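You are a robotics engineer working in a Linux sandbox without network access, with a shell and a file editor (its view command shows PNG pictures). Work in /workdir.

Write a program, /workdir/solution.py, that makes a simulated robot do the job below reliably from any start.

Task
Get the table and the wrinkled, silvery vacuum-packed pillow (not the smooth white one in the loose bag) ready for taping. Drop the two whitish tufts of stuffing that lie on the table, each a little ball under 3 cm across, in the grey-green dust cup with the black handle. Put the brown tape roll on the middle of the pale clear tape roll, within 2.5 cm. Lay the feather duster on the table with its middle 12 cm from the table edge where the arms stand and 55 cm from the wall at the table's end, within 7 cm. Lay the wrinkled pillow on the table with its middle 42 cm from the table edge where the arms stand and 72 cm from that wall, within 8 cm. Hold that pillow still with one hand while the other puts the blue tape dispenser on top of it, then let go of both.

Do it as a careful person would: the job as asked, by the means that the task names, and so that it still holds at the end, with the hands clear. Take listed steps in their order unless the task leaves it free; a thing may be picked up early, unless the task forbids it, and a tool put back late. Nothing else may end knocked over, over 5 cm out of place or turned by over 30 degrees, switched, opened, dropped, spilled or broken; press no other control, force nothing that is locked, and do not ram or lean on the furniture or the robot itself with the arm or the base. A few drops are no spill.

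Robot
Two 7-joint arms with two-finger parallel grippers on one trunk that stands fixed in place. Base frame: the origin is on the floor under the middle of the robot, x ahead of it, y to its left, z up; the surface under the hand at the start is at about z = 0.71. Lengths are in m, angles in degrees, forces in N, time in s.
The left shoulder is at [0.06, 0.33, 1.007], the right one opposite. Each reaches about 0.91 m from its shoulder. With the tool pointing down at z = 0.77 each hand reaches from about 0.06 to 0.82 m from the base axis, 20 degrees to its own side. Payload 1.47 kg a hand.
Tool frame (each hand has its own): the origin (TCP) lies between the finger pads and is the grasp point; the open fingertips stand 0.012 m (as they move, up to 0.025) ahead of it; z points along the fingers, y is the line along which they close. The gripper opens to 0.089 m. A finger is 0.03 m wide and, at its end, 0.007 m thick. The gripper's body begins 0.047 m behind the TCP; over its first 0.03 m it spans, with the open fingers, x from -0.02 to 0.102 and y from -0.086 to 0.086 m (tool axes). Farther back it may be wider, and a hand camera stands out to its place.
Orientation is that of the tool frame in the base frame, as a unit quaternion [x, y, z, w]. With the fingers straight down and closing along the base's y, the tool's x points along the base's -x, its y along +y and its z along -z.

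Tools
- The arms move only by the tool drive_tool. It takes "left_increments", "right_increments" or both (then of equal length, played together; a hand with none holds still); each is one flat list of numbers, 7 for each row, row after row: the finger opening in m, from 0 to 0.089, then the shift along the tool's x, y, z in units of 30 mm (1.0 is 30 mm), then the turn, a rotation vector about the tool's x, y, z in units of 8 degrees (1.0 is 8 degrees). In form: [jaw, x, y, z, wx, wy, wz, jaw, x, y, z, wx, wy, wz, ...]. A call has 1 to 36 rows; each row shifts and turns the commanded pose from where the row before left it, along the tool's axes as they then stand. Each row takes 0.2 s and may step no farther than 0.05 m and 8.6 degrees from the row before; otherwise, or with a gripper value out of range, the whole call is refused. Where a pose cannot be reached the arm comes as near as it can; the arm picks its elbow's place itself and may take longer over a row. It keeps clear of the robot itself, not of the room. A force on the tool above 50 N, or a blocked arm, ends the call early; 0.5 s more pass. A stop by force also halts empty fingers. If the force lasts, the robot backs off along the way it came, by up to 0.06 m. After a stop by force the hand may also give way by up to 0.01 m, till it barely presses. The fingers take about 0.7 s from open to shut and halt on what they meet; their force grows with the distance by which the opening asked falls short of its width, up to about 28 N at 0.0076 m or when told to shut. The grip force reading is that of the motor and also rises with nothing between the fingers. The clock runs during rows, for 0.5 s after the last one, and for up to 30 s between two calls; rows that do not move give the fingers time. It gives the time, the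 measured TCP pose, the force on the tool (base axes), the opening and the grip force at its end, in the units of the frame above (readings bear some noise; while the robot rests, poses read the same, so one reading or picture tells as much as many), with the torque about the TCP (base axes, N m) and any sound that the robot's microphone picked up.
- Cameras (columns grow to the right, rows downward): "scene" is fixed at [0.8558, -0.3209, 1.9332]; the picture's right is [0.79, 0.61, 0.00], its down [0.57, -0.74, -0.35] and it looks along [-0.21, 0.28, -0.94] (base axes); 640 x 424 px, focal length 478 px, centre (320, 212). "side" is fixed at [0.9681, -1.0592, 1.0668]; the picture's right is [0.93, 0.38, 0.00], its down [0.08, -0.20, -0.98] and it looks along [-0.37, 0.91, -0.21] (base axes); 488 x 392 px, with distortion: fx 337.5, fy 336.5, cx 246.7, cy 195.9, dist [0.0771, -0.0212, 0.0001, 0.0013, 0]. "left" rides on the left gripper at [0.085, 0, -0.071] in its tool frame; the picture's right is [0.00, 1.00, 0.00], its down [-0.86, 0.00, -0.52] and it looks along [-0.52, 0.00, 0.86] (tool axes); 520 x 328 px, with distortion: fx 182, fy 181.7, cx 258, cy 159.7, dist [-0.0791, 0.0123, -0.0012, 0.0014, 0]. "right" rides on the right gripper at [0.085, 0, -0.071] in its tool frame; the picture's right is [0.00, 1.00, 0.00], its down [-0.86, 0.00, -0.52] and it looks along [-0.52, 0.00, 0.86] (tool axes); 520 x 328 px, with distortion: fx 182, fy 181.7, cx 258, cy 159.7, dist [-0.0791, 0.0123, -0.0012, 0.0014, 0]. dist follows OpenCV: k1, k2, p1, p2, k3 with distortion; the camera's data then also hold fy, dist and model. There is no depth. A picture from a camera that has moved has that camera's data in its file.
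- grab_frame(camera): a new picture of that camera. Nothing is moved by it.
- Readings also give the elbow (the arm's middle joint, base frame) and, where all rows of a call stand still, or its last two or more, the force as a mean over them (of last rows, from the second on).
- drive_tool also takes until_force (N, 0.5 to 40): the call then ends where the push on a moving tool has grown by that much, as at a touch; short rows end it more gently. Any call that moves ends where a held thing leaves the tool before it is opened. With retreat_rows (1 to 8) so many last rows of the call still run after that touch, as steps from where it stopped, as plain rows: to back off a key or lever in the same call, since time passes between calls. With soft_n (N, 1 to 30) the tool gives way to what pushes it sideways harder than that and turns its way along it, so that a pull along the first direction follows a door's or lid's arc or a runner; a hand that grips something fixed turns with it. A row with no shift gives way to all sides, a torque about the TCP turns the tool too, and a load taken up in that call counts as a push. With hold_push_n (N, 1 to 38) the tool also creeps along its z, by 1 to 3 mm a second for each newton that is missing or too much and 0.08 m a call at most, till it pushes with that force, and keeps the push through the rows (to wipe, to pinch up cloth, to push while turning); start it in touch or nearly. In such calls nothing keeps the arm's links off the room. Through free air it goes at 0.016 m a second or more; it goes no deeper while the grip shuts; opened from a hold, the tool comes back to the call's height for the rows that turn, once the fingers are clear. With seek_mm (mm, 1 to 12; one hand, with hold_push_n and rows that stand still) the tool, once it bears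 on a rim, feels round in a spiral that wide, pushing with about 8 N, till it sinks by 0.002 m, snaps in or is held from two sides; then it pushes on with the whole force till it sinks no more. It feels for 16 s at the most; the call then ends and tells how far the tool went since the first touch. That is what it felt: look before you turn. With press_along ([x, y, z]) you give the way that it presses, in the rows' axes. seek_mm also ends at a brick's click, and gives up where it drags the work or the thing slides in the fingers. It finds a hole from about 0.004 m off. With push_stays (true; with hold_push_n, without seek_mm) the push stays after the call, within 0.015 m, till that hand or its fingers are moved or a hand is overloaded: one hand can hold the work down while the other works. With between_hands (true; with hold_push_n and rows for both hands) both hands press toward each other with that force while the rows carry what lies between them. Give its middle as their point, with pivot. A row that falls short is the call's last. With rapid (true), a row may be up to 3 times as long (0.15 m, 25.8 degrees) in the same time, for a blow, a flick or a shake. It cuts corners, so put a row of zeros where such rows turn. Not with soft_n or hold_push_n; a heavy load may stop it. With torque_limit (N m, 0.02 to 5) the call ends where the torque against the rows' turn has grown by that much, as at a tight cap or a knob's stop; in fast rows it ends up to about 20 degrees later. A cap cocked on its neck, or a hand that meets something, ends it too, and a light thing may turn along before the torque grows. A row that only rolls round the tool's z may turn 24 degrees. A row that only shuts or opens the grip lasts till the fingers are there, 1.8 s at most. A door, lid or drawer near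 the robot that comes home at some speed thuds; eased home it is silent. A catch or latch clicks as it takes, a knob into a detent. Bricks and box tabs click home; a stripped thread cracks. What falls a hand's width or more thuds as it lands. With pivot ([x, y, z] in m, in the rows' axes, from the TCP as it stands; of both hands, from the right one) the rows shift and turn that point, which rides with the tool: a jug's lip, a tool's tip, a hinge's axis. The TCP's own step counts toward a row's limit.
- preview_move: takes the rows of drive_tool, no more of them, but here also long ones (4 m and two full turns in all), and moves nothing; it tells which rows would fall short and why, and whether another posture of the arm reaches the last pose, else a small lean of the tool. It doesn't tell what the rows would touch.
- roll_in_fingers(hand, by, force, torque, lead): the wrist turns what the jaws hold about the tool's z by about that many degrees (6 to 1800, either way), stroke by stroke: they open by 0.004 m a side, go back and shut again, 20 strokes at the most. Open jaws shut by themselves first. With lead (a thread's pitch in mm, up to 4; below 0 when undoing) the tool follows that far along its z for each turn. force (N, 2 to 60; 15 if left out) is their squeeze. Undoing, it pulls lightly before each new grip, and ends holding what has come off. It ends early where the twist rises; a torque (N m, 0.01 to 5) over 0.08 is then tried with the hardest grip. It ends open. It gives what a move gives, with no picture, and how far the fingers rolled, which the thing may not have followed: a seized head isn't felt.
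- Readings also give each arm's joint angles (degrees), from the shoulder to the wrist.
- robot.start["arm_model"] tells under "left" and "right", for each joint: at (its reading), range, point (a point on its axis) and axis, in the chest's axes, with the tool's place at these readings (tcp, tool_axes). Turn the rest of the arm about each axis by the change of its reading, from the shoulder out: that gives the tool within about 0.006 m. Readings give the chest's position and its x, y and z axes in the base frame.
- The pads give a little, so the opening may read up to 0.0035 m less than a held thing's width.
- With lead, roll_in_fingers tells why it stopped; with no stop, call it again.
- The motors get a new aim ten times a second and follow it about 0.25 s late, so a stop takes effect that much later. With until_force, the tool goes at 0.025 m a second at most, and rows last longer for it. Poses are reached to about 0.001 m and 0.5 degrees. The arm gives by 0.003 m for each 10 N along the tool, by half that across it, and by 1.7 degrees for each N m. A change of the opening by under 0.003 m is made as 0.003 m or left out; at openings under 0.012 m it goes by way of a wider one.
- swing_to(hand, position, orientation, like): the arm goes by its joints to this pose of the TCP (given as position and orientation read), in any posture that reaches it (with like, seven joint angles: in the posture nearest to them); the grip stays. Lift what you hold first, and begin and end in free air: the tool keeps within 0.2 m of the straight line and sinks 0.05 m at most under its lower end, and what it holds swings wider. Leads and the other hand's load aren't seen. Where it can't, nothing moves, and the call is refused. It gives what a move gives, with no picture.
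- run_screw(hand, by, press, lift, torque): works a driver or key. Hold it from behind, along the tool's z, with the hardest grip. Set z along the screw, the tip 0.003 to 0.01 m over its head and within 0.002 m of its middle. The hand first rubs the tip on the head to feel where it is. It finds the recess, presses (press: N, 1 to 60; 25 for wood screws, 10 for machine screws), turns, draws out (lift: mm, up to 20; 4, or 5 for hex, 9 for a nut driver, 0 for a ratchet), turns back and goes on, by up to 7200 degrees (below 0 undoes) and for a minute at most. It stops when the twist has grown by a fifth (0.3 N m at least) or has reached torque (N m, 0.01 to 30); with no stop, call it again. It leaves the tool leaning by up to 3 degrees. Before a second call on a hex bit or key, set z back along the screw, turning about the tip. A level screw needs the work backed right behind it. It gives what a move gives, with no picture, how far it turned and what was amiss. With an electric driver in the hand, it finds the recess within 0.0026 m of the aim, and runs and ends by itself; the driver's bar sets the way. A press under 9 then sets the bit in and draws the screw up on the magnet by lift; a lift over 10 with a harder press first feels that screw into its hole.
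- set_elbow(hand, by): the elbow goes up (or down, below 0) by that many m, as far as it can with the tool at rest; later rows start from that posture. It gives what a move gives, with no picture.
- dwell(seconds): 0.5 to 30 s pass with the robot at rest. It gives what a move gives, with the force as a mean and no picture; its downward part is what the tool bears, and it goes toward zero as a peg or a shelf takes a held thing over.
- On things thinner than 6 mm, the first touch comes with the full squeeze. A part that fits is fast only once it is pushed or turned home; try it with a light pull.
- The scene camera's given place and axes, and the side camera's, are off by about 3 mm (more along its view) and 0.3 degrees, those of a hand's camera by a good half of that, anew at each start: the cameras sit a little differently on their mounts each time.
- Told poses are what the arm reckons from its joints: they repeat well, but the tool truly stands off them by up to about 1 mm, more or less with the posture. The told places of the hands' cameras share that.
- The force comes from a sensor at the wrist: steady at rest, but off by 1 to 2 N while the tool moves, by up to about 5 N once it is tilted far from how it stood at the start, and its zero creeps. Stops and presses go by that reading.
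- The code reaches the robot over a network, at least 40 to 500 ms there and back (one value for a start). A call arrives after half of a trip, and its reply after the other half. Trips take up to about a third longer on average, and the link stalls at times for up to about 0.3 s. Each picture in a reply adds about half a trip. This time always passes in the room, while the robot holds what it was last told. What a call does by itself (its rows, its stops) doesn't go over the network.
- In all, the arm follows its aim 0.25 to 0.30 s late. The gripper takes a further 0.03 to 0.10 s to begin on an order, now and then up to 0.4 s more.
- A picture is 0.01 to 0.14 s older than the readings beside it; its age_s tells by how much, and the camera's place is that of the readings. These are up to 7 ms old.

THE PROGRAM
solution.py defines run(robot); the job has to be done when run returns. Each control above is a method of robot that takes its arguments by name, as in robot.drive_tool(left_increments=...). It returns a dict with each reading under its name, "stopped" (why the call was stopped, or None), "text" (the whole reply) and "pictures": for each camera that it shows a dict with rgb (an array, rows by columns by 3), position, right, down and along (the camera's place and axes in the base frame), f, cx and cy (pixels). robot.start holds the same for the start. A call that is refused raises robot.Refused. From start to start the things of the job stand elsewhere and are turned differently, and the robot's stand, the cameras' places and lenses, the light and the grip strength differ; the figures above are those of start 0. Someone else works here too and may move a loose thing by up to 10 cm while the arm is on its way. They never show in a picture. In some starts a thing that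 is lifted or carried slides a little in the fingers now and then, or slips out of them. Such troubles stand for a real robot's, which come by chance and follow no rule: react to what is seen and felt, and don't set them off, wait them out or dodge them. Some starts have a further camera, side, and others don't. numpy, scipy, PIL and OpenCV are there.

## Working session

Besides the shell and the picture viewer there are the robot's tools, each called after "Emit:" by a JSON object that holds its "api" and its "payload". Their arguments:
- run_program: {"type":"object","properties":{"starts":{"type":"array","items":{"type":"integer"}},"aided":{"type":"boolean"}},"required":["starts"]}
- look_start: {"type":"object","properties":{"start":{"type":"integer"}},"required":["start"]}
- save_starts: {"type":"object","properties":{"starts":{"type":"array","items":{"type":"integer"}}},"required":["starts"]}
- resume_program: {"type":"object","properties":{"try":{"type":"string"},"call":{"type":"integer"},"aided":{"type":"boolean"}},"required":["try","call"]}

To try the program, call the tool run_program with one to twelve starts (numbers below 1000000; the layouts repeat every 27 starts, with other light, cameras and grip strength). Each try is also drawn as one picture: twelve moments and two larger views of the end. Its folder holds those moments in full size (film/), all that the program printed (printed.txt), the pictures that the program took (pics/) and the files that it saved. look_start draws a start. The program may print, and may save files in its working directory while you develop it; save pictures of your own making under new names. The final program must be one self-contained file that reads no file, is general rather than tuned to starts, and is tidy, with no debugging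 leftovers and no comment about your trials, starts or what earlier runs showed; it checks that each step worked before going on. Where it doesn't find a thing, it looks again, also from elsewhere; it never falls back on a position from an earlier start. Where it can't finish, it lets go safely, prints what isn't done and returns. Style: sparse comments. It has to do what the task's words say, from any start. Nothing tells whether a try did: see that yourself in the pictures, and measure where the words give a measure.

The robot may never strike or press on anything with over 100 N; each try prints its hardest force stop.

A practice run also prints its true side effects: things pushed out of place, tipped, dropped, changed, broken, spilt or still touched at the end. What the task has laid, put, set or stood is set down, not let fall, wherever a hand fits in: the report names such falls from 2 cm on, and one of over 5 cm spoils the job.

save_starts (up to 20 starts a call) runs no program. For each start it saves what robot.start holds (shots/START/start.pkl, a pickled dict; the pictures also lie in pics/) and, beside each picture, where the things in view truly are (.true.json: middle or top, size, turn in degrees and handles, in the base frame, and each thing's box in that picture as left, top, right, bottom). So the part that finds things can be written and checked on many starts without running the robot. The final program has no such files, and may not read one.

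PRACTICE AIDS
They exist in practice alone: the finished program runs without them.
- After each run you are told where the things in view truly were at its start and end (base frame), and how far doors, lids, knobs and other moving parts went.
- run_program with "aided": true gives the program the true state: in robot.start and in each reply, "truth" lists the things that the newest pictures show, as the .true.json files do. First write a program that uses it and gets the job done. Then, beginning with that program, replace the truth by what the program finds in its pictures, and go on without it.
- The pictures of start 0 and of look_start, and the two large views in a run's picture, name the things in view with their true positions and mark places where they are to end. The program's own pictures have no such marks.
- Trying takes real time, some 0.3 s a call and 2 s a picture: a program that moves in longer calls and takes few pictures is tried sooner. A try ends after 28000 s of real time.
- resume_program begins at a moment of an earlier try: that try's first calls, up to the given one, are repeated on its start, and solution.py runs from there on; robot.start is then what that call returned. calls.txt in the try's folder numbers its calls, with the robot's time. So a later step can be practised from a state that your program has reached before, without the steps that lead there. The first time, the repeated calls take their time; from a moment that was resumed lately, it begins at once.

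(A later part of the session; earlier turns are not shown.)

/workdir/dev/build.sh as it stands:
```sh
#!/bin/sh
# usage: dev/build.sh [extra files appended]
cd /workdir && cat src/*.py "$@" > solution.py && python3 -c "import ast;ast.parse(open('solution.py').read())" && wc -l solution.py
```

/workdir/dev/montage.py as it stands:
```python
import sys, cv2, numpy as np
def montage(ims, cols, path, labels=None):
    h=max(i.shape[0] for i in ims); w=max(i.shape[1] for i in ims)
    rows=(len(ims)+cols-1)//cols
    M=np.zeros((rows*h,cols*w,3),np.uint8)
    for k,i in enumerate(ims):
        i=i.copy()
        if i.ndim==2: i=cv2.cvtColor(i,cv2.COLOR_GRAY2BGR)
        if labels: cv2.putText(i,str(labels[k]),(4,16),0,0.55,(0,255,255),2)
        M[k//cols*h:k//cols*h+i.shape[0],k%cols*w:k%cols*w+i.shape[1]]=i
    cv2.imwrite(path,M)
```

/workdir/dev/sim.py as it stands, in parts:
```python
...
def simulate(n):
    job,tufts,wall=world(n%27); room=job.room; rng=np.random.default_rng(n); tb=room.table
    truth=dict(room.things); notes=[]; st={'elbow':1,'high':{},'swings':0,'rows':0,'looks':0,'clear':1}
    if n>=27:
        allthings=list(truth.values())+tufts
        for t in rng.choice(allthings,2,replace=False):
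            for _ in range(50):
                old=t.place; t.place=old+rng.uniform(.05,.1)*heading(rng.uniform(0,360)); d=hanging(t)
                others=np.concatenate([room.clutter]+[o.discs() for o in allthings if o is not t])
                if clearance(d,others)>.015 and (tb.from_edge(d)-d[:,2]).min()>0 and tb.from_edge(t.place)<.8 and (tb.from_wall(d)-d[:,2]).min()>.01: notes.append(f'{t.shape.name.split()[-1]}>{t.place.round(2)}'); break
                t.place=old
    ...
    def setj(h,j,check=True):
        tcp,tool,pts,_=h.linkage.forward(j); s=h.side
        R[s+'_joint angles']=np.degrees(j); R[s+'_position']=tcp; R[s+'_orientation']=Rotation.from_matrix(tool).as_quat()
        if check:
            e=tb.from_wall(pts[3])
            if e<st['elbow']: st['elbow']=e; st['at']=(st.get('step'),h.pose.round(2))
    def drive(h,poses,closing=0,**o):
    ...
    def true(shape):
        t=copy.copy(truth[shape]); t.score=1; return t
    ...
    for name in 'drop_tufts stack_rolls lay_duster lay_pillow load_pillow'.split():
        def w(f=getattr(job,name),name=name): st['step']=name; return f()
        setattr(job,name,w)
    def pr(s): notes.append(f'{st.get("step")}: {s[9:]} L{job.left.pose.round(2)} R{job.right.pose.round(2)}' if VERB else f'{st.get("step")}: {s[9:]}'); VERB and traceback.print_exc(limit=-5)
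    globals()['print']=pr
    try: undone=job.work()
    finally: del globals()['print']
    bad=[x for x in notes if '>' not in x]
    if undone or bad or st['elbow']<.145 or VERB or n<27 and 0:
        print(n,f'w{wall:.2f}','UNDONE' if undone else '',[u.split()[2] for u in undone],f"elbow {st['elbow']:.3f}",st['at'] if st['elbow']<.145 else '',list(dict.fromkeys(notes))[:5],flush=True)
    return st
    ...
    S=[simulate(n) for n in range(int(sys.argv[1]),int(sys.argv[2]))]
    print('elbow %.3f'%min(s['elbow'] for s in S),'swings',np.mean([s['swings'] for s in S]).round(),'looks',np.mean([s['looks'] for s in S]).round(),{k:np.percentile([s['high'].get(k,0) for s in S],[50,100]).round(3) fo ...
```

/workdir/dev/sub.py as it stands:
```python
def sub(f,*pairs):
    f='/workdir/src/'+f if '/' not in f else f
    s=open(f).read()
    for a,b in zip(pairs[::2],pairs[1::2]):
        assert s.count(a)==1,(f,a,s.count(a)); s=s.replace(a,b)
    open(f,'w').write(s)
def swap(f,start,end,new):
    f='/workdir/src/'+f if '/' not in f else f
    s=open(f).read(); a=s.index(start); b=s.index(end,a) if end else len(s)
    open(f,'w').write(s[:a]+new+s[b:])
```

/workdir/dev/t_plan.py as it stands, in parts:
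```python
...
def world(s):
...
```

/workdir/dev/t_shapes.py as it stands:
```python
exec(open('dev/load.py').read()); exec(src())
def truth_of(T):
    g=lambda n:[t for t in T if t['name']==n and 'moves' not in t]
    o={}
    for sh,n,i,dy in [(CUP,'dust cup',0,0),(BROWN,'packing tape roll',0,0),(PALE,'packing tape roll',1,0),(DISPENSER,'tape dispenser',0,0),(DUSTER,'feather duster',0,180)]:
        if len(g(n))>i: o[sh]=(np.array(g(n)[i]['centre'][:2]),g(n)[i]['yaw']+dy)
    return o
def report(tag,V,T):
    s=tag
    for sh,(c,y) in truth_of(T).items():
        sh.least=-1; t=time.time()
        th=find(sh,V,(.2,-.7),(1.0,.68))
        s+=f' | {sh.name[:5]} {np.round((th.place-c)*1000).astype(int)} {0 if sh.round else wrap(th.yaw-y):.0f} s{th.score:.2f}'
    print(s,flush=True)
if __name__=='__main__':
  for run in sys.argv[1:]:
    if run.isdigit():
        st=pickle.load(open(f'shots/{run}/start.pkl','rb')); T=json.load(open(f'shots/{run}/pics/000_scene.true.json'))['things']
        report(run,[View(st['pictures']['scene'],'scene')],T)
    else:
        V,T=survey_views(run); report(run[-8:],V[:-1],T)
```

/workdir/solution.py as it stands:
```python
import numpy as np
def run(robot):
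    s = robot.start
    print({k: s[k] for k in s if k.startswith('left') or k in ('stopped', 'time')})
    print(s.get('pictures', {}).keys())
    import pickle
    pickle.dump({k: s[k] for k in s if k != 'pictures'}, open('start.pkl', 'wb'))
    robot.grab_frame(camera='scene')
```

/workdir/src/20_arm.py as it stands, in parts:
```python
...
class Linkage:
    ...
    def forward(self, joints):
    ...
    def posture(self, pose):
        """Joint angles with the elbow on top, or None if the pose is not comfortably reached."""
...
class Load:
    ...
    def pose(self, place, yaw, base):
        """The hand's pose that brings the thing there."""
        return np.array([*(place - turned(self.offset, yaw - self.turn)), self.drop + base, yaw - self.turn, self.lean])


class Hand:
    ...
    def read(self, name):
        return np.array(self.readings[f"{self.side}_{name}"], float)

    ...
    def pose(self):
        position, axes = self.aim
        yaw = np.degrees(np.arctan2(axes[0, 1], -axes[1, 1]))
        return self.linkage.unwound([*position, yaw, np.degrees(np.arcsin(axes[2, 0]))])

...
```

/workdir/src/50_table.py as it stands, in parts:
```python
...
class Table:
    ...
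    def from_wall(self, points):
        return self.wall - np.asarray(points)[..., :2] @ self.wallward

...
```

Emit:
{"api": "resume_program", "payload": {"try": "031_start80", "call": 178, "aided": true}}

```text
start 80: the program ran to its end; ended at 328 s after 1 calls; force stops 0; side effects: none; picture: runs/034_start80/film.png
truly, at the start (base frame, m): stuffing tuft middle [0.669, -0.358, 0.715], turned -126.0 degrees; dust cup middle [0.361, -0.414, 0.771], turned -144.0 degrees; stuffing tuft middle [0.461, -0.238, 0.715], turned -83.0 degrees; packing tape roll middle [0.597, 0.359, 0.734], turned 6.0 degrees; packing tape roll middle [0.337, 0.444, 0.734], turned 106.0 degrees; feather duster middle [0.93, 0.386, 0.727], turned -170.0 degrees; packing table back strip top [0.315, -0.25, 0.71], turned 90.0 degrees; vacuum-packed pillow middle [0.82, -0.059, 0.74]; packing table middle [0.64, -0.207, 0.355], turned 90.0 degrees; tape dispenser middle [0.381, 0.121, 0.74], turned 124.0 degrees; packing tape roll middle [0.407, 0.141, 0.74], turned to 0.0 degrees (shut 0.0, open 360.0); tape brake middle [0.432, 0.111, 0.74], turned to -0.0 degrees (shut 0.0, open 2.0); shipping label middle [0.5, 0.14, 0.71], turned -98.0 degrees
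truly, at the end (base frame, m): stuffing tuft middle [0.334, -0.333, 0.719], turned -133.0 degrees; dust cup middle [0.361, -0.414, 0.771], turned -144.0 degrees; stuffing tuft middle [0.356, -0.369, 0.719], turned 145.0 degrees; packing tape roll middle [0.337, 0.447, 0.782], turned 7.0 degrees; packing tape roll middle [0.337, 0.444, 0.734], turned 106.0 degrees; feather duster middle [0.304, 0.039, 0.727], turned 82.0 degrees; packing table back strip top [0.315, -0.25, 0.71], turned 90.0 degrees; vacuum-packed pillow middle [0.82, -0.059, 0.74]; packing table middle [0.64, -0.207, 0.355], turned 90.0 degrees; tape dispenser middle [0.498, 0.325, 0.74], turned 124.0 degrees; shipping label middle [0.5, 0.14, 0.71], turned -98.0 degrees; packing tape roll middle [0.524, 0.344, 0.74], turned to 0.2 degrees (shut 0.0, open 360.0); tape brake middle [0.549, 0.314, 0.74], turned to -0.0 degrees (shut 0.0, open 2.0)
truly, parts that move: packing tape roll turns from 0 (shut) to 360 (open) degrees: 0 at the start, 0 to 0 on the way, 0 at the end; tape brake turns from 0 (shut) to 2 (open) degrees: -0 at the start, -0 to -0 on the way, -0 at the end; packing tape roll turns from 0 (shut) to 360 (open) degrees: 0.3 at the start, 0.3 to 0.3 on the way, 0.3 at the end; packing tape roll turns from 0 (shut) to 360 (open) degrees: 0.3 at the start, 0.3 to 0.3 on the way, 0.3 at the end; packing tape roll turns from 0 (shut) to 360 (open) degrees: 0.2 at the start, 0.2 to 0.2 on the way, 0.2 at the end; packing tape roll turns from 0 (shut) to 360 (open) degrees: 0.2 at the start, 0.2 to 0.2 on the way, 0.2 at the end; packing tape roll turns from 0 (shut) to 360 (open) degrees: 0.2 at the start, 0.2 to 0.2 on the way, 0.2 at the end; packing tape roll turns from 0 (shut) to 360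 (open) degrees: 0.2 at the start, 0.2 to 0.2 on the way, 0.2 at the end
{'stopped': 'stopped in row 6 (left hand): the arm was blocked (forearm on something outside); the commanded pose is now the measured one', 'time': 327.5, 'left_position': [0.3264, 0.2001, 0.9891], 'left_orientation': [0.972, -0.22, 0.084, 0.024], 'left_force': [0.1, 0.0, -0.2], 'left_wrist_torque': [0.0, 0.0, -0.01], 'left_gripper_width': 0.0851, 'left_grip_force': 0.1, 'left_joint angles': [32.7, -45.6, -5.8, 153.2, -4.6, 62.3, 4.4], 'left_elbow': [-0.082, 0.4281, 1.2492], "left joints allow a turn about the tool's z of": [250.0, -220.0]}
dict_keys([])
```

Emit:
{"api": "resume_program", "payload": {"try": "031_start80", "call": 177, "aided": true}}

```text
start 80: the program ran to its end; ended at 326 s after 1 calls; force stops 0; side effects: none; picture: runs/035_start80/film.png
truly, at the start (base frame, m): stuffing tuft middle [0.669, -0.358, 0.715], turned -126.0 degrees; dust cup middle [0.361, -0.414, 0.771], turned -144.0 degrees; stuffing tuft middle [0.461, -0.238, 0.715], turned -83.0 degrees; packing tape roll middle [0.597, 0.359, 0.734], turned 6.0 degrees; packing tape roll middle [0.337, 0.444, 0.734], turned 106.0 degrees; feather duster middle [0.93, 0.386, 0.727], turned -170.0 degrees; packing table back strip top [0.315, -0.25, 0.71], turned 90.0 degrees; vacuum-packed pillow middle [0.82, -0.059, 0.74]; packing table middle [0.64, -0.207, 0.355], turned 90.0 degrees; tape dispenser middle [0.381, 0.121, 0.74], turned 124.0 degrees; packing tape roll middle [0.407, 0.141, 0.74], turned to 0.0 degrees (shut 0.0, open 360.0); tape brake middle [0.432, 0.111, 0.74], turned to -0.0 degrees (shut 0.0, open 2.0); shipping label middle [0.5, 0.14, 0.71], turned -98.0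 degrees
truly, at the end (base frame, m): stuffing tuft middle [0.334, -0.333, 0.719], turned -133.0 degrees; dust cup middle [0.361, -0.414, 0.771], turned -144.0 degrees; stuffing tuft middle [0.356, -0.369, 0.719], turned 145.0 degrees; packing tape roll middle [0.337, 0.447, 0.782], turned 7.0 degrees; packing tape roll middle [0.337, 0.444, 0.734], turned 106.0 degrees; feather duster middle [0.304, 0.039, 0.727], turned 82.0 degrees; packing table back strip top [0.315, -0.25, 0.71], turned 90.0 degrees; vacuum-packed pillow middle [0.82, -0.059, 0.74]; packing table middle [0.64, -0.207, 0.355], turned 90.0 degrees; tape dispenser middle [0.498, 0.325, 0.74], turned 124.0 degrees; shipping label middle [0.5, 0.14, 0.71], turned -98.0 degrees; tape brake middle [0.549, 0.314, 0.74], turned to -0.0 degrees (shut 0.0, open 2.0); packing tape roll middle [0.524, 0.344, 0.74], turned to 0.2 degrees (shut 0.0, open 360.0)
truly, parts that move: packing tape roll turns from 0 (shut) to 360 (open) degrees: 0 at the start, 0 to 0 on the way, 0 at the end; tape brake turns from 0 (shut) to 2 (open) degrees: -0 at the start, -0 to -0 on the way, -0 at the end; packing tape roll turns from 0 (shut) to 360 (open) degrees: 0.3 at the start, 0.3 to 0.3 on the way, 0.3 at the end; packing tape roll turns from 0 (shut) to 360 (open) degrees: 0.3 at the start, 0.3 to 0.3 on the way, 0.3 at the end; packing tape roll turns from 0 (shut) to 360 (open) degrees: 0.2 at the start, 0.2 to 0.2 on the way, 0.2 at the end; packing tape roll turns from 0 (shut) to 360 (open) degrees: 0.2 at the start, 0.2 to 0.2 on the way, 0.2 at the end; packing tape roll turns from 0 (shut) to 360 (open) degrees: 0.2 at the start, 0.2 to 0.2 on the way, 0.2 at the end; packing tape roll turns from 0 (shut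) to 360 (open) degrees: 0.2 at the start, 0.2 to 0.2 on the way, 0.2 at the end
{'stopped': None, 'time': 325.5, 'left_position': [0.2744, 0.076, 0.9507], 'left_orientation': [0.903, -0.42, 0.079, 0.036], 'left_force': [0.1, -0.2, -0.3], 'left_wrist_torque': [0.04, 0.01, -0.01], 'left_gripper_width': 0.0851, 'left_grip_force': 0.1, 'left_joint angles': [48.5, -34.5, 1.3, 153.4, 0.8, 51.1, -0.6], 'left_elbow': [-0.022, 0.4211, 1.2782]}
dict_keys([])
```

```bash
cd /workdir && ls runs/034_start80/pics runs/034_start80/film; python3 - <<'E'
import cv2,glob
a=cv2.imread(sorted(glob.glob('runs/034_start80/pics/*scene.png'))[-1])
cv2.imwrite('view/a.png',cv2.resize(a,None,fx=2,fy=2,interpolation=cv2.INTER_CUBIC))
E
```

```text
runs/034_start80/film:
00_0s.png
01_17s.png
02_40s.png
03_57s.png
04_81s.png
05_104s.png
06_139s.png
07_172s.png
08_204s.png
09_245s.png
10_310s.png
11_328s.png

runs/034_start80/pics:
214_scene.json
214_scene.png
```

View /workdir/view/a.png

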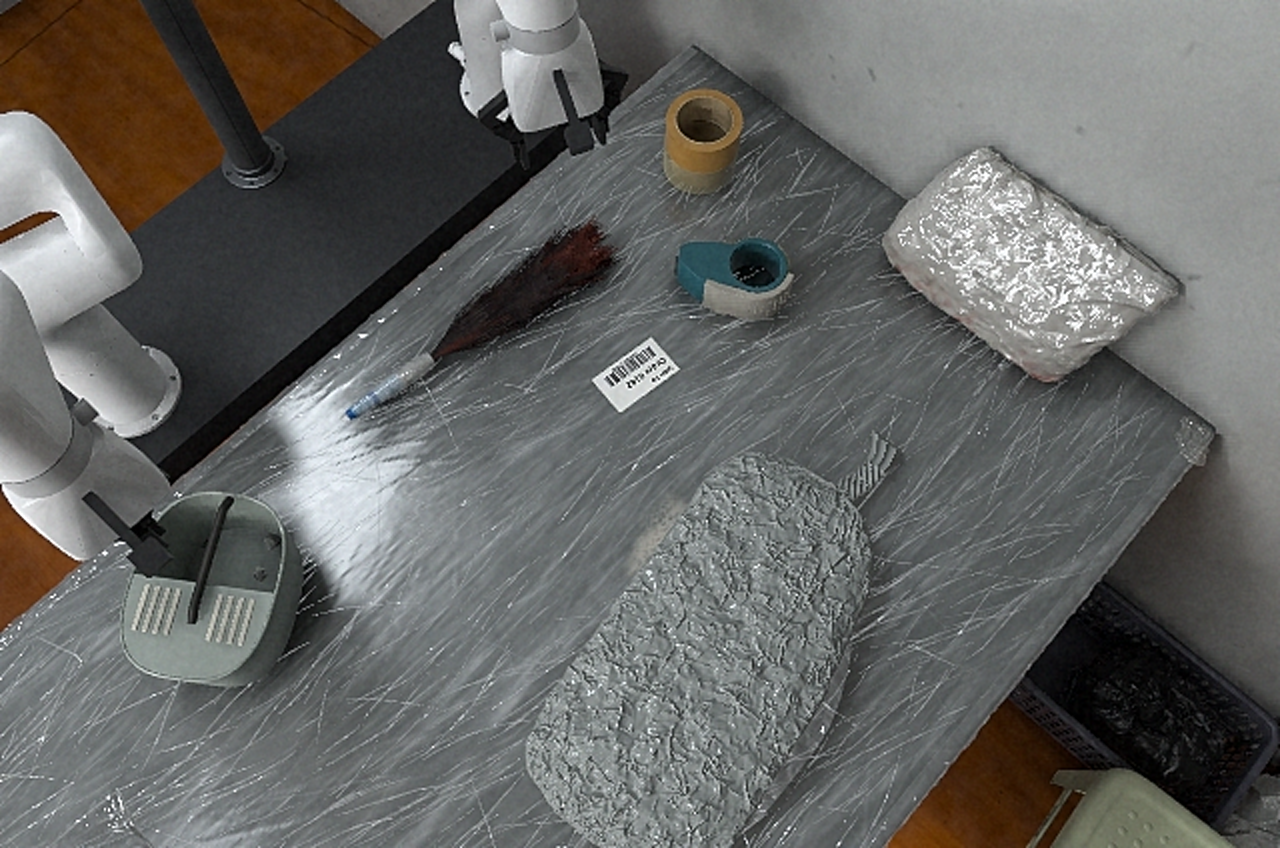

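View /workdir/runs/034_start80/film.png

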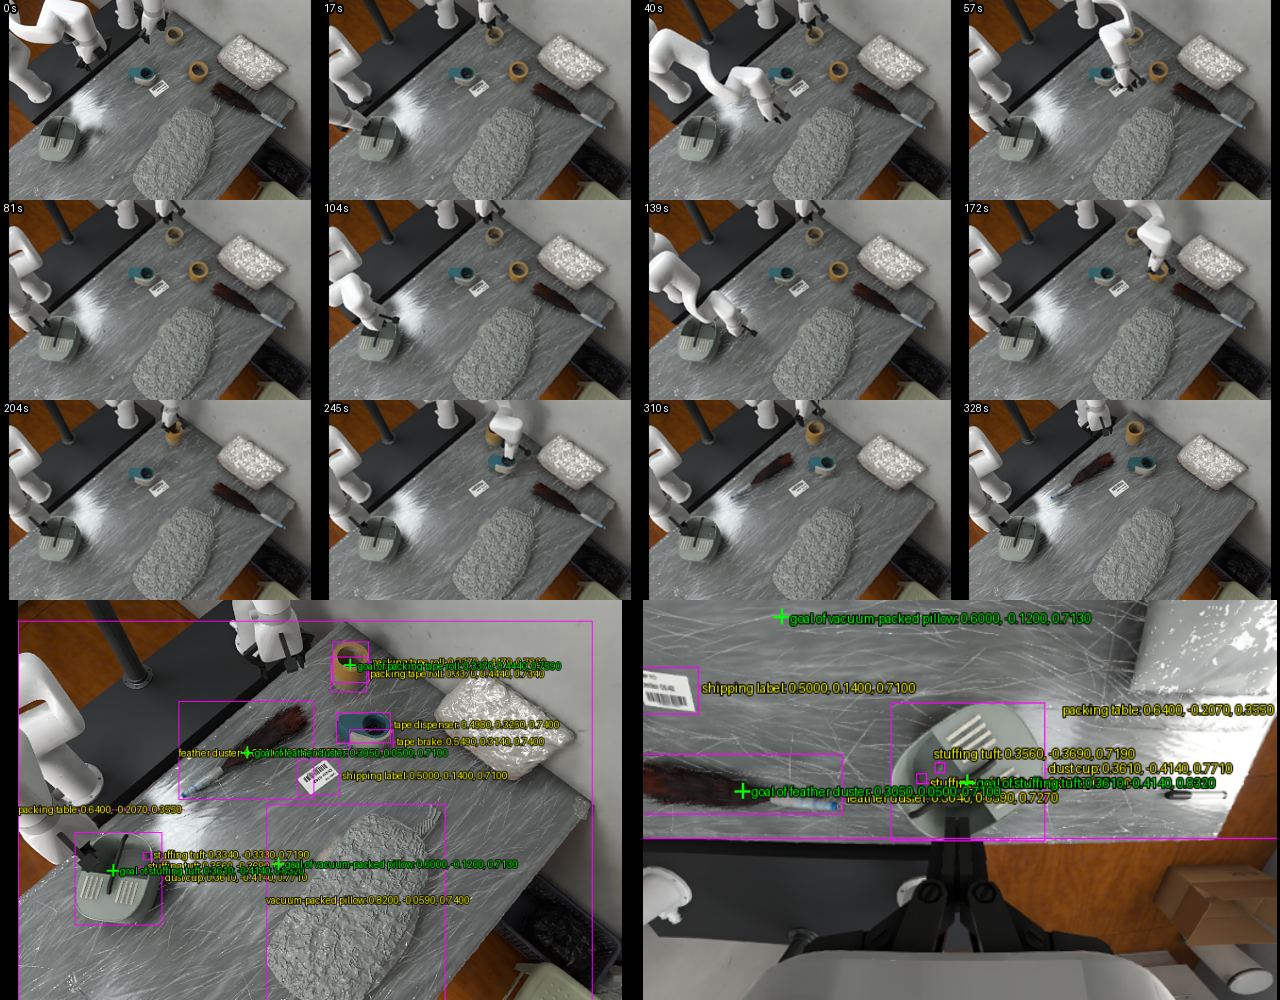

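```bash
cd /workdir && ls shots/26/pics runs/031_start80/pics | grep -i side; ls shots/*/pics/*side.png | head -30; python3 - <<'E'
import cv2,glob,json,numpy as np
fs=sorted(glob.glob('shots/*/pics/*side.png'))
out=[]
for f in fs[:4]:
    a=cv2.imread(f); d=json.load(open(f[:-4]+'.json'))
    a=cv2.resize(a,None,fx=1.5,fy=1.5,interpolation=cv2.INTER_CUBIC)
    for P in [(-0.082,0.428,1.249),(-0.082,0.6,1.249)]:
        q=np.array(P)-d['position']; z=q@d['along']; u=(d['cx']+d['f']*(q@d['right'])/z)*1.5; v=(d['cy']+d['f']*(q@d['down'])/z)*1.5
        cv2.circle(a,(int(u),int(v)),5,(0,0,255),1)
    out.append(cv2.resize(a,(732,588)))
cv2.imwrite('view/a.png',np.vstack([np.hstack(out[:2]),np.hstack(out[2:4])]))
print(fs[:4])
E
```

```text
000_side.json
000_side.png
000_side.json
000_side.png
000_side.true.json
shots/0/pics/000_side.png
shots/1/pics/000_side.png
shots/10/pics/000_side.png
shots/11/pics/000_side.png
shots/12/pics/000_side.png
shots/13/pics/000_side.png
shots/14/pics/000_side.png
shots/15/pics/000_side.png
shots/16/pics/000_side.png
shots/17/pics/000_side.png
shots/18/pics/000_side.png
shots/19/pics/000_side.png
shots/2/pics/000_side.png
shots/20/pics/000_side.png
shots/21/pics/000_side.png
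shots/22/pics/000_side.png
shots/23/pics/000_side.png
shots/24/pics/000_side.png
shots/25/pics/000_side.png
shots/26/pics/000_side.png
shots/27/pics/000_side.png
shots/28/pics/000_side.png
shots/29/pics/000_side.png
shots/3/pics/000_side.png
shots/30/pics/000_side.png
shots/31/pics/000_side.png
shots/32/pics/000_side.png
shots/33/pics/000_side.png
shots/34/pics/000_side.png
shots/35/pics/000_side.png
['shots/0/pics/000_side.png', 'shots/1/pics/000_side.png', 'shots/10/pics/000_side.png', 'shots/11/pics/000_side.png']
```

View /workdir/view/a.png

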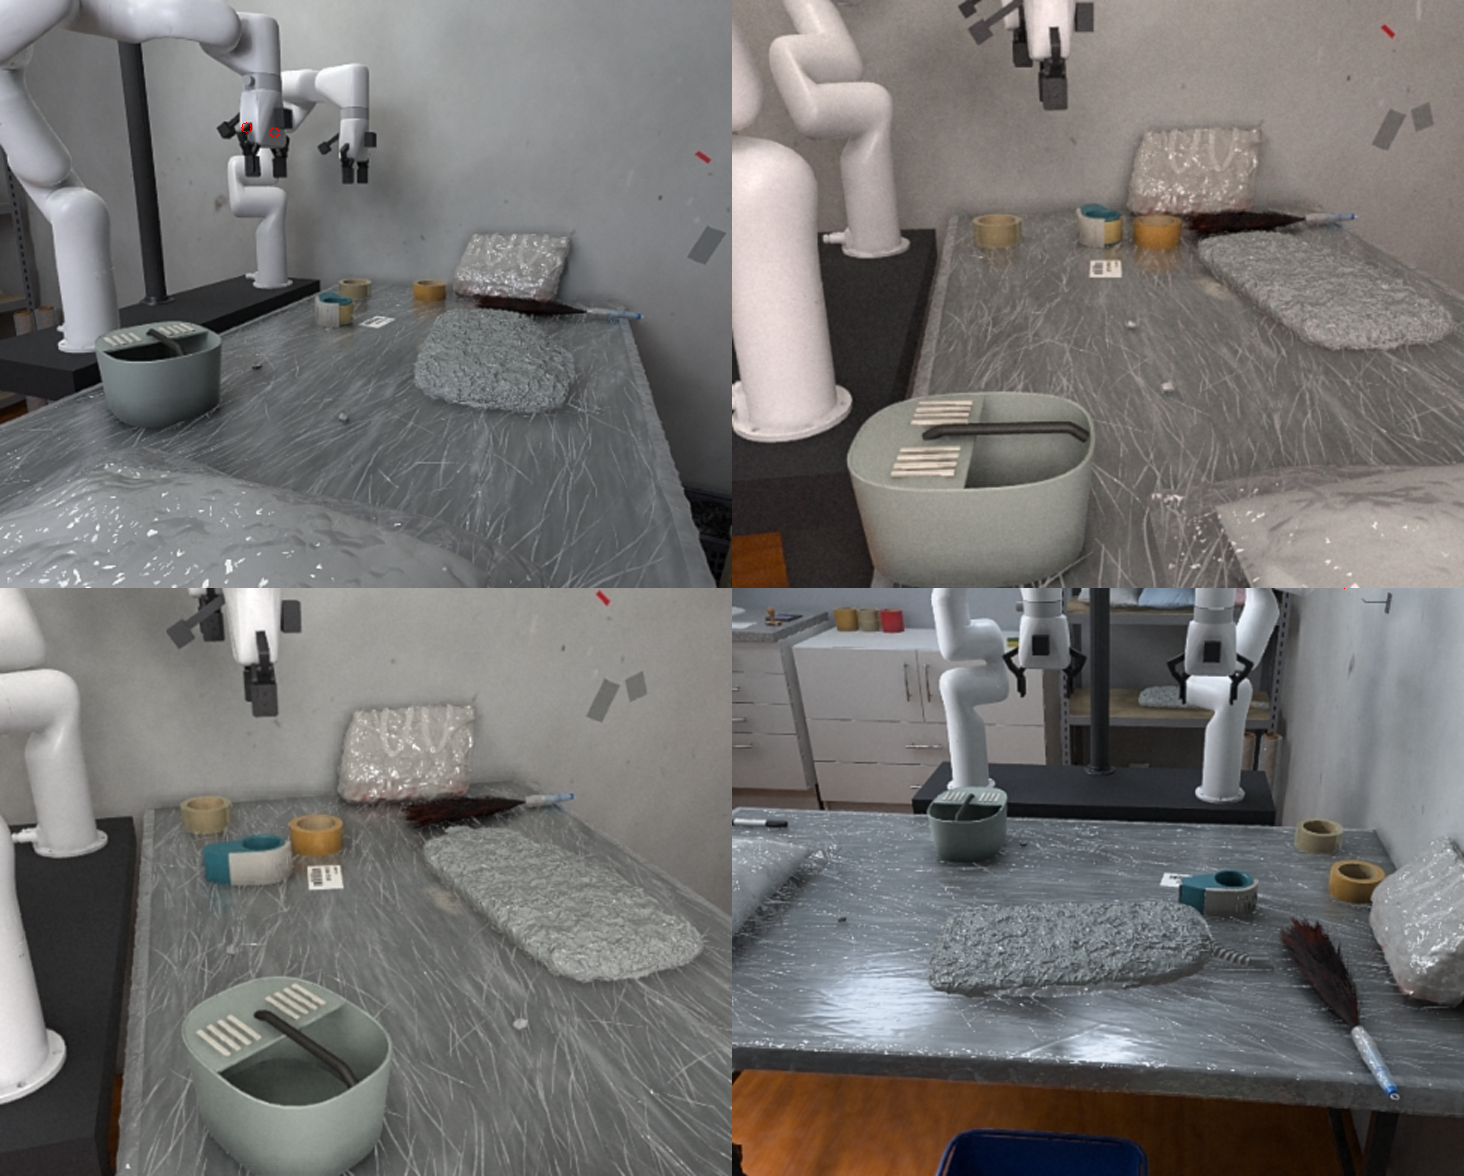

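```bash
cd /workdir && python3 - <<'E'
import cv2,glob,json,numpy as np
exec(open('dev/vis.py').read())
rows=[]
for s in range(40):
    f=f'shots/{s}/pics/000_side.png'
    try: d=json.load(open(f[:-4]+'.json'))
    except Exception: continue
    T=json.load(open(f'shots/{s}/pics/000_scene.true.json'))
    T=T if isinstance(T,list) else T.get('things',T)
    tab=[t for t in T if t['name']=='packing table'][0]; wall=tab['centre'][1]+.807
    a=cv2.imread(f)
    def pr(P):
        q=np.array(P)-d['position']; z=q@d['along']; return d['cx']+d['f']*(q@d['right'])/z, d['cy']+d['f']*(q@d['down'])/z
    if s==11:
        u,v=(1389-732)/732*a.shape[1],(597-588)/588*a.shape[0]
        r=np.array(d['along'])+(u-d['cx'])/d['f']*np.array(d['right'])+(v-d['cy'])/d['f']*np.array(d['down'])
        t=(wall-d['position'][1])/r[1]; H=d['position']+t*r; print('hook',H,wall,a.shape)
    u,v=pr((-0.1,wall,1.25))
    if 20<u<a.shape[1]-20 and -10<v<a.shape[0]: print(s,round(wall,2),np.round(d['position'],2),round(u),round(v)); rows.append((s,a,u,v))
out=[]
for s,a,u,v in rows[:12]:
    c=cv2.getRectSubPix(a,(130,110),(float(u),float(v))); c=cv2.resize(c,None,fx=3,fy=3,interpolation=cv2.INTER_CUBIC); cv2.putText(c,str(s),(5,20),0,.7,(0,0,255),2); out.append(c)
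while len(out)%4: out.append(out[0]*0)
cv2.imwrite('view/a.png',np.vstack([np.hstack(out[k:k+4]) for k in range(0,len(out),4)]))
E
```

```text
0 0.6 [ 0.97 -1.06  1.07] 180 88
2 0.7 [1.83 0.24 1.26] 430 18
3 0.7 [ 1.67 -0.91  1.35] 247 75
5 0.6 [ 0.38 -0.99  1.16] 41 8
6 0.7 [ 1.38 -1.23  1.3 ] 207 62
7 0.65 [ 0.72 -0.98  1.24] 127 10
8 0.6 [ 1.21 -0.93  1.21] 192 84
hook [-0.0309  0.7     1.2235] 0.7000000000000001 (392, 488, 3)
11 0.7 [1.99 0.2  1.49] 435 -4
12 0.7 [ 1.11 -0.97  1.31] 192 70
13 0.6 [ 1.09 -0.92  1.23] 193 78
14 0.7 [ 1.35 -1.14  1.39] 183 55
15 0.6 [ 1.16 -0.96  1.1 ] 189 108
16 0.7 [ 1.14 -0.85  1.19] 203 102
17 0.6 [ 1.17 -1.39  1.18] 140 75
18 0.6 [ 1.15 -1.05  1.06] 199 105
19 0.6 [ 1.09 -0.96  1.22] 179 85
20 0.7 [ 0.17 -1.47  1.27] 42 30
21 0.65 [ 0.78 -1.06  1.26] 129 56
22 0.7 [ 1.15 -0.96  1.14] 186 91
24 0.6 [ 1.14 -0.89  1.37] 173 36
25 0.7 [ 1.18 -0.82  1.25] 202 71
26 0.6 [ 0.97 -1.04  1.34] 157 43
27 0.6 [ 0.96 -1.07  1.08] 179 92
29 0.7 [ 1.03 -1.07  1.32] 180 59
31 0.6 [ 1.68 -0.09  1.19] 358 41
32 0.6 [ 1.53 -0.95  1.44] 206 52
33 0.7 [ 1.21 -0.94  1.28] 222 67
34 0.65 [ 0.71 -1.33  1.32] 101 14
35 0.6 [ 0.74 -1.37  1.38] 91 22
36 0.65 [ 0.37 -1.46  1.33] 40 36
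38 0.7 [ 1.45 -0.64  1.24] 248 74
39 0.7 [ 1.13 -1.37  1.21] 164 87
```

View /workdir/view/a.png

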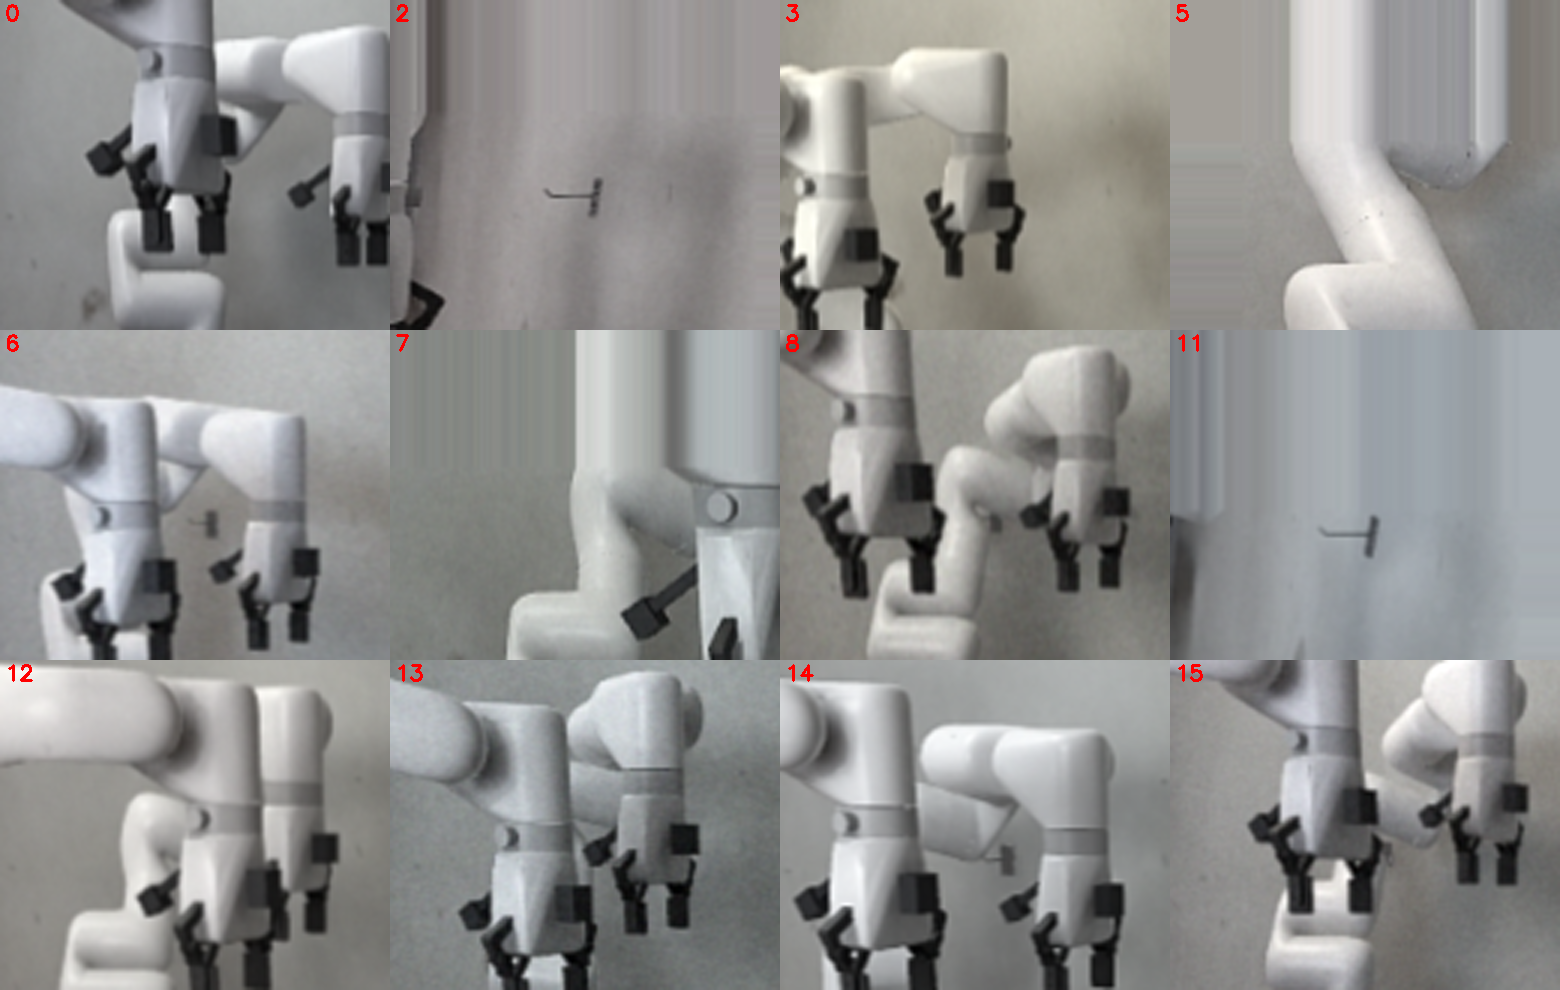

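```bash
cd /workdir && python3 - <<'E'
import cv2,glob,json,numpy as np
from scipy.optimize import least_squares
obs=[]
def cam(s):
    f=f'shots/{s}/pics/000_side.png'; d=json.load(open(f[:-4]+'.json'))
    T=json.load(open(f'shots/{s}/pics/000_scene.true.json')); T=T if isinstance(T,list) else T.get('things',T)
    return d,[t for t in T if t['name']=='packing table'][0]['centre'][1]+.807
def lin(d,P):
    q=np.array(P)-d['position']; z=q@d['along']; return np.array([d['cx']+d['f']*(q@d['right'])/z, d['cy']+d['f']*(q@d['down'])/z])
def pr(d,P):
    q=np.array(P)-d['position']; q=np.array([q@d['right'],q@d['down'],q@d['along']])
    K=np.array([[d['f'],0,d['cx']],[0,d.get('fy',d['f']),d['cy']],[0,0,1]])
    return cv2.projectPoints(q[None],np.zeros(3),np.zeros(3),K,np.array(d.get('dist',[0]*5),float))[0].ravel()
def px(s,x,y,col,row):
    d,w=cam(s); c=lin(d,(-0.1,w,1.25)); return d,w,c+(np.array([x-390*col,y-330*row])-(194.5,164.5))/3
base=[px(2,595,196,1,0),px(11,1371,536,3,1),px(6,213,523,0,1),px(14,1008,858,2,2)]
tip=[px(2,545,189,1,0),px(11,1319,527,3,1)]
r=least_squares(lambda p:np.concatenate([pr(d,(p[0],w+p[1],p[2]))-u for d,w,u in base]),[0,0,1.2]); print(r.x.round(3),r.fun.round(1)); x=r.x[0]
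r=least_squares(lambda p:np.concatenate([pr(d,(x,w+p[0],p[1]))-u for d,w,u in tip]),[0,1.2]); print(r.x.round(3),r.fun.round(1))
E
dev/build.sh; cat dev/t_plan.py | head -40
```

```text
[-0.038 -0.011  1.201] [-0.1  0.3  0.1 -0.3  2.2  0.1 -1.9 -0.1]
[-0.071  1.211] [-0.3  0.1  0.3 -0.1]
1612 solution.py
exec(open('dev/t_shapes.py').read().split("if __name__")[0])
import os
if not os.path.exists('dev/clutter.npy'):
    V=shots('011_start2',0,49); T=json.load(open('runs/011_start2/log.json'))['truth']
    W=[v.without([Thing(sh,c,y) for sh,(c,y) in truth_of(T).items()]+[Thing(PILLOW,(.82,.041),100)]) for v in V]
    np.save('dev/clutter.npy',find_clutter(W,Table(W))-[0,.7,0,0])
CL=np.load('dev/clutter.npy')
class Fake: Refused=KeyError
def world(s):
    st=pickle.load(open(f'shots/{s}/start.pkl','rb')); T=[]
    for f in sorted(glob.glob(f'shots/{s}/pics/*.true.json')):
        t=json.load(open(f))['things']
        if len(t)>len(T): T=t
    r=Fake(); r.start=st; job=Job(r)
    wall=[t for t in T if t['name']=='packing table'][0]['centre'][1]+.807
    tb=Table.__new__(Table); tb.outward,tb.edge,tb.wallward,tb.wall=np.array([1.,0]),.182,np.array([0,1.]),wall
    th={sh:Thing(sh,c,y) for sh,(c,y) in truth_of(T).items()}; th[PILLOW]=Thing(PILLOW,(.825,wall-.659),100)
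    job.room=Room(tb,CL+[0,wall,0,0],th)
    return job,[Thing(TUFT,t['centre'][:2]) for t in T if t['name']=='stuffing tuft'],wall
if __name__=='__main__':
  for s in range(27):
    job,tufts,wall=world(s); room=job.room; th=room.things; L,R=job.left,job.right; o=f'{s:2} w{wall:.2f} '
    def ch(tag,hand,opts,jaw,obs,load=None):
        global o
        r,p=room.choose(hand,opts,jaw,obs,load); o+=f'{tag} {r*1000:3.0f}'+(f'/{p[4]:<3.0f}' if p is not None else '/-- '); return p
    if len(th)<6: print(s,'incomplete'); continue
    for t in tufts: ch(' t',R,grips(t),.05,room.obstacles())
    cup=th[CUP]; ch(' cup',R,[(abs(turn)/3000+abs(lean)/1000,[*cup.point((u,-.047)),TABLE+.116,cup.yaw+side+turn,lean]) for u in(-.04,.04) for side in(0,180) for turn in(0,-20,20) for lean in(0,-8,8)],.03,room.obstacles(CUP))
    p=ch(' brown',L,grips(th[BROWN]),BROWN.jaw,room.obstacles(BROWN)); ld=Load(th.pop(BROWN),p)
    ch(' stack',L,[(0,ld.pose(th[PALE].place,y,.048)) for y in range(0,360,15)],BROWN.jaw,room.obstacles(PALE),ld)
    th[BROWN]=Thing(BROWN,th[PALE].place,0,.048)
    ch(' disp',L,grips(th[DISPENSER]),DISPENSER.jaw,room.obstacles(DISPENSER))
    moved=[]
    def pick(hand,shape):
        pose=job.grip_pose(hand,th[shape]); hand.load=Load(th.pop(shape),pose); hand.aim=(pose[:3],tool_axes(*pose[3:]))
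    def aside(hand,keep):
        global o
        p=job.free_pose(hand,keep); th[DISPENSER]=hand.load.thing(p); o+=f' ASIDE{np.round(th[DISPENSER].place-[0,wall],2)}'; hand.load=None
    job.pick,job.set_aside=pick,aside
    job.clear_the_way()
```

```bash
cd /workdir
python3 - <<'E'
exec(open('dev/sub.py').read())
sub('dev/sim.py',"""            e=tb.from_wall(pts[3])
""","""            e=tb.from_wall(pts[3]); ax=_[3]*np.sign(_[3][1]); d=np.array([-.038,wall-.071,1.211])-pts[3]; al=d@ax
            hk=np.hypot(max(al-.12,0),max(np.linalg.norm(d-al*ax)-.045,0))
            if s=='left' and hk<st['hook']: st['hook']=hk; st['hat']=(st.get('step'),h.pose.round(2))
""","st={'elbow':1,","st={'hook':1,'elbow':1,",
"if undone or bad or st['elbow']<.145 or","if undone or bad or st['hook']<.02 or st['elbow']<.145 or",
"""f"elbow {st['elbow']:.3f}",""","""f"elbow {st['elbow']:.3f} hook {st['hook']:.3f}",st['hat'],""",
"print('elbow %.3f'%min(s['elbow'] for s in S),","print('hook %.3f'%min(s['hook'] for s in S),'elbow %.3f'%min(s['elbow'] for s in S),")
E
head -5 dev/t_shapes.py; (timeout 280 python3 dev/sim.py 26 27 > /tmp/a.txt 2>&1 &  timeout 280 python3 dev/sim.py 0 2 > /tmp/b.txt 2>&1; wait); cat /tmp/a.txt /tmp/b.txt
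python3 - <<'E'
exec(open("dev/t_plan.py").read().split("\nif __name__")[0])
job,t,w=world(26); L=job.left
for p in SURVEY['left']+[PARKED['left'],(0.40,0.07,0.95,0,10)]:
    j=L.linkage.posture(np.array(p,float)); print(p,L.linkage.forward(j)[2][3].round(3))
print([ (s,world(s)[2].__round__(2)) for s in range(27)])
E
```

```text
exec(open('dev/load.py').read()); exec(src())
def truth_of(T):
    g=lambda n:[t for t in T if t['name']==n and 'moves' not in t]
    o={}
    for sh,n,i,dy in [(CUP,'dust cup',0,0),(BROWN,'packing tape roll',0,0),(PALE,'packing tape roll',1,0),(DISPENSER,'tape dispenser',0,0),(DUSTER,'feather duster',0,180)]:
26 w0.60  [] elbow 0.168 hook 0.003 ('load_pillow', array([ 0.31,  0.21,  0.95, 15.54, 10.  ]))  []
hook 0.003 elbow 0.168 swings 31.0 looks 45.0 {'tuft': array([0.174, 0.174]), 'roll': array([0.073, 0.073]), 'dispenser': array([0.121, 0.121]), 'duster': array([0.121, 0.121])}
0 w0.60  [] elbow 0.166 hook 0.003 ('load_pillow', array([  0.36,   0.2 ,   1.  , -19.68,  10.  ]))  []
hook 0.003 elbow 0.166 swings 26.0 looks 40.0 {'tuft': array([0.174, 0.174]), 'roll': array([0.082, 0.091]), 'dispenser': array([0.107, 0.123]), 'duster': array([0.121, 0.121])}
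(0.4, 0.33, 0.95, 0, 10) [-0.054  0.33   1.282]
(0.4, 0.11, 0.95, 0, 10) [0.031 0.351 1.303]
(0.61, 0.11, 0.95, 0, 22) [0.16  0.285 1.284]
(0.8, 0.12, 0.96, 0, 35) [0.277 0.26  1.199]
(0.83, 0.33, 0.98, 0, 35) [0.281 0.33  1.206]
(0.62, 0.33, 0.96, 0, 22) [0.133 0.33  1.296]
(0.38, 0.33, 1.03, 0, 10) [-0.089  0.33   1.265]
(0.4, 0.07, 0.95, 0, 10) [0.052 0.336 1.304]
[(0, 0.6), (1, 0.7), (2, 0.7), (3, 0.7), (4, 0.6), (5, 0.6), (6, 0.7), (7, 0.65), (8, 0.6), (9, 0.65), (10, 0.6), (11, 0.7), (12, 0.7), (13, 0.6), (14, 0.7), (15, 0.6), (16, 0.7), (17, 0.6), (18, 0.6), (19, 0.6), (20, 0.7), (21, 0.65), (22, 0.7), (23, 0.65), (24, 0.6), (25, 0.7), (26, 0.6)]
```

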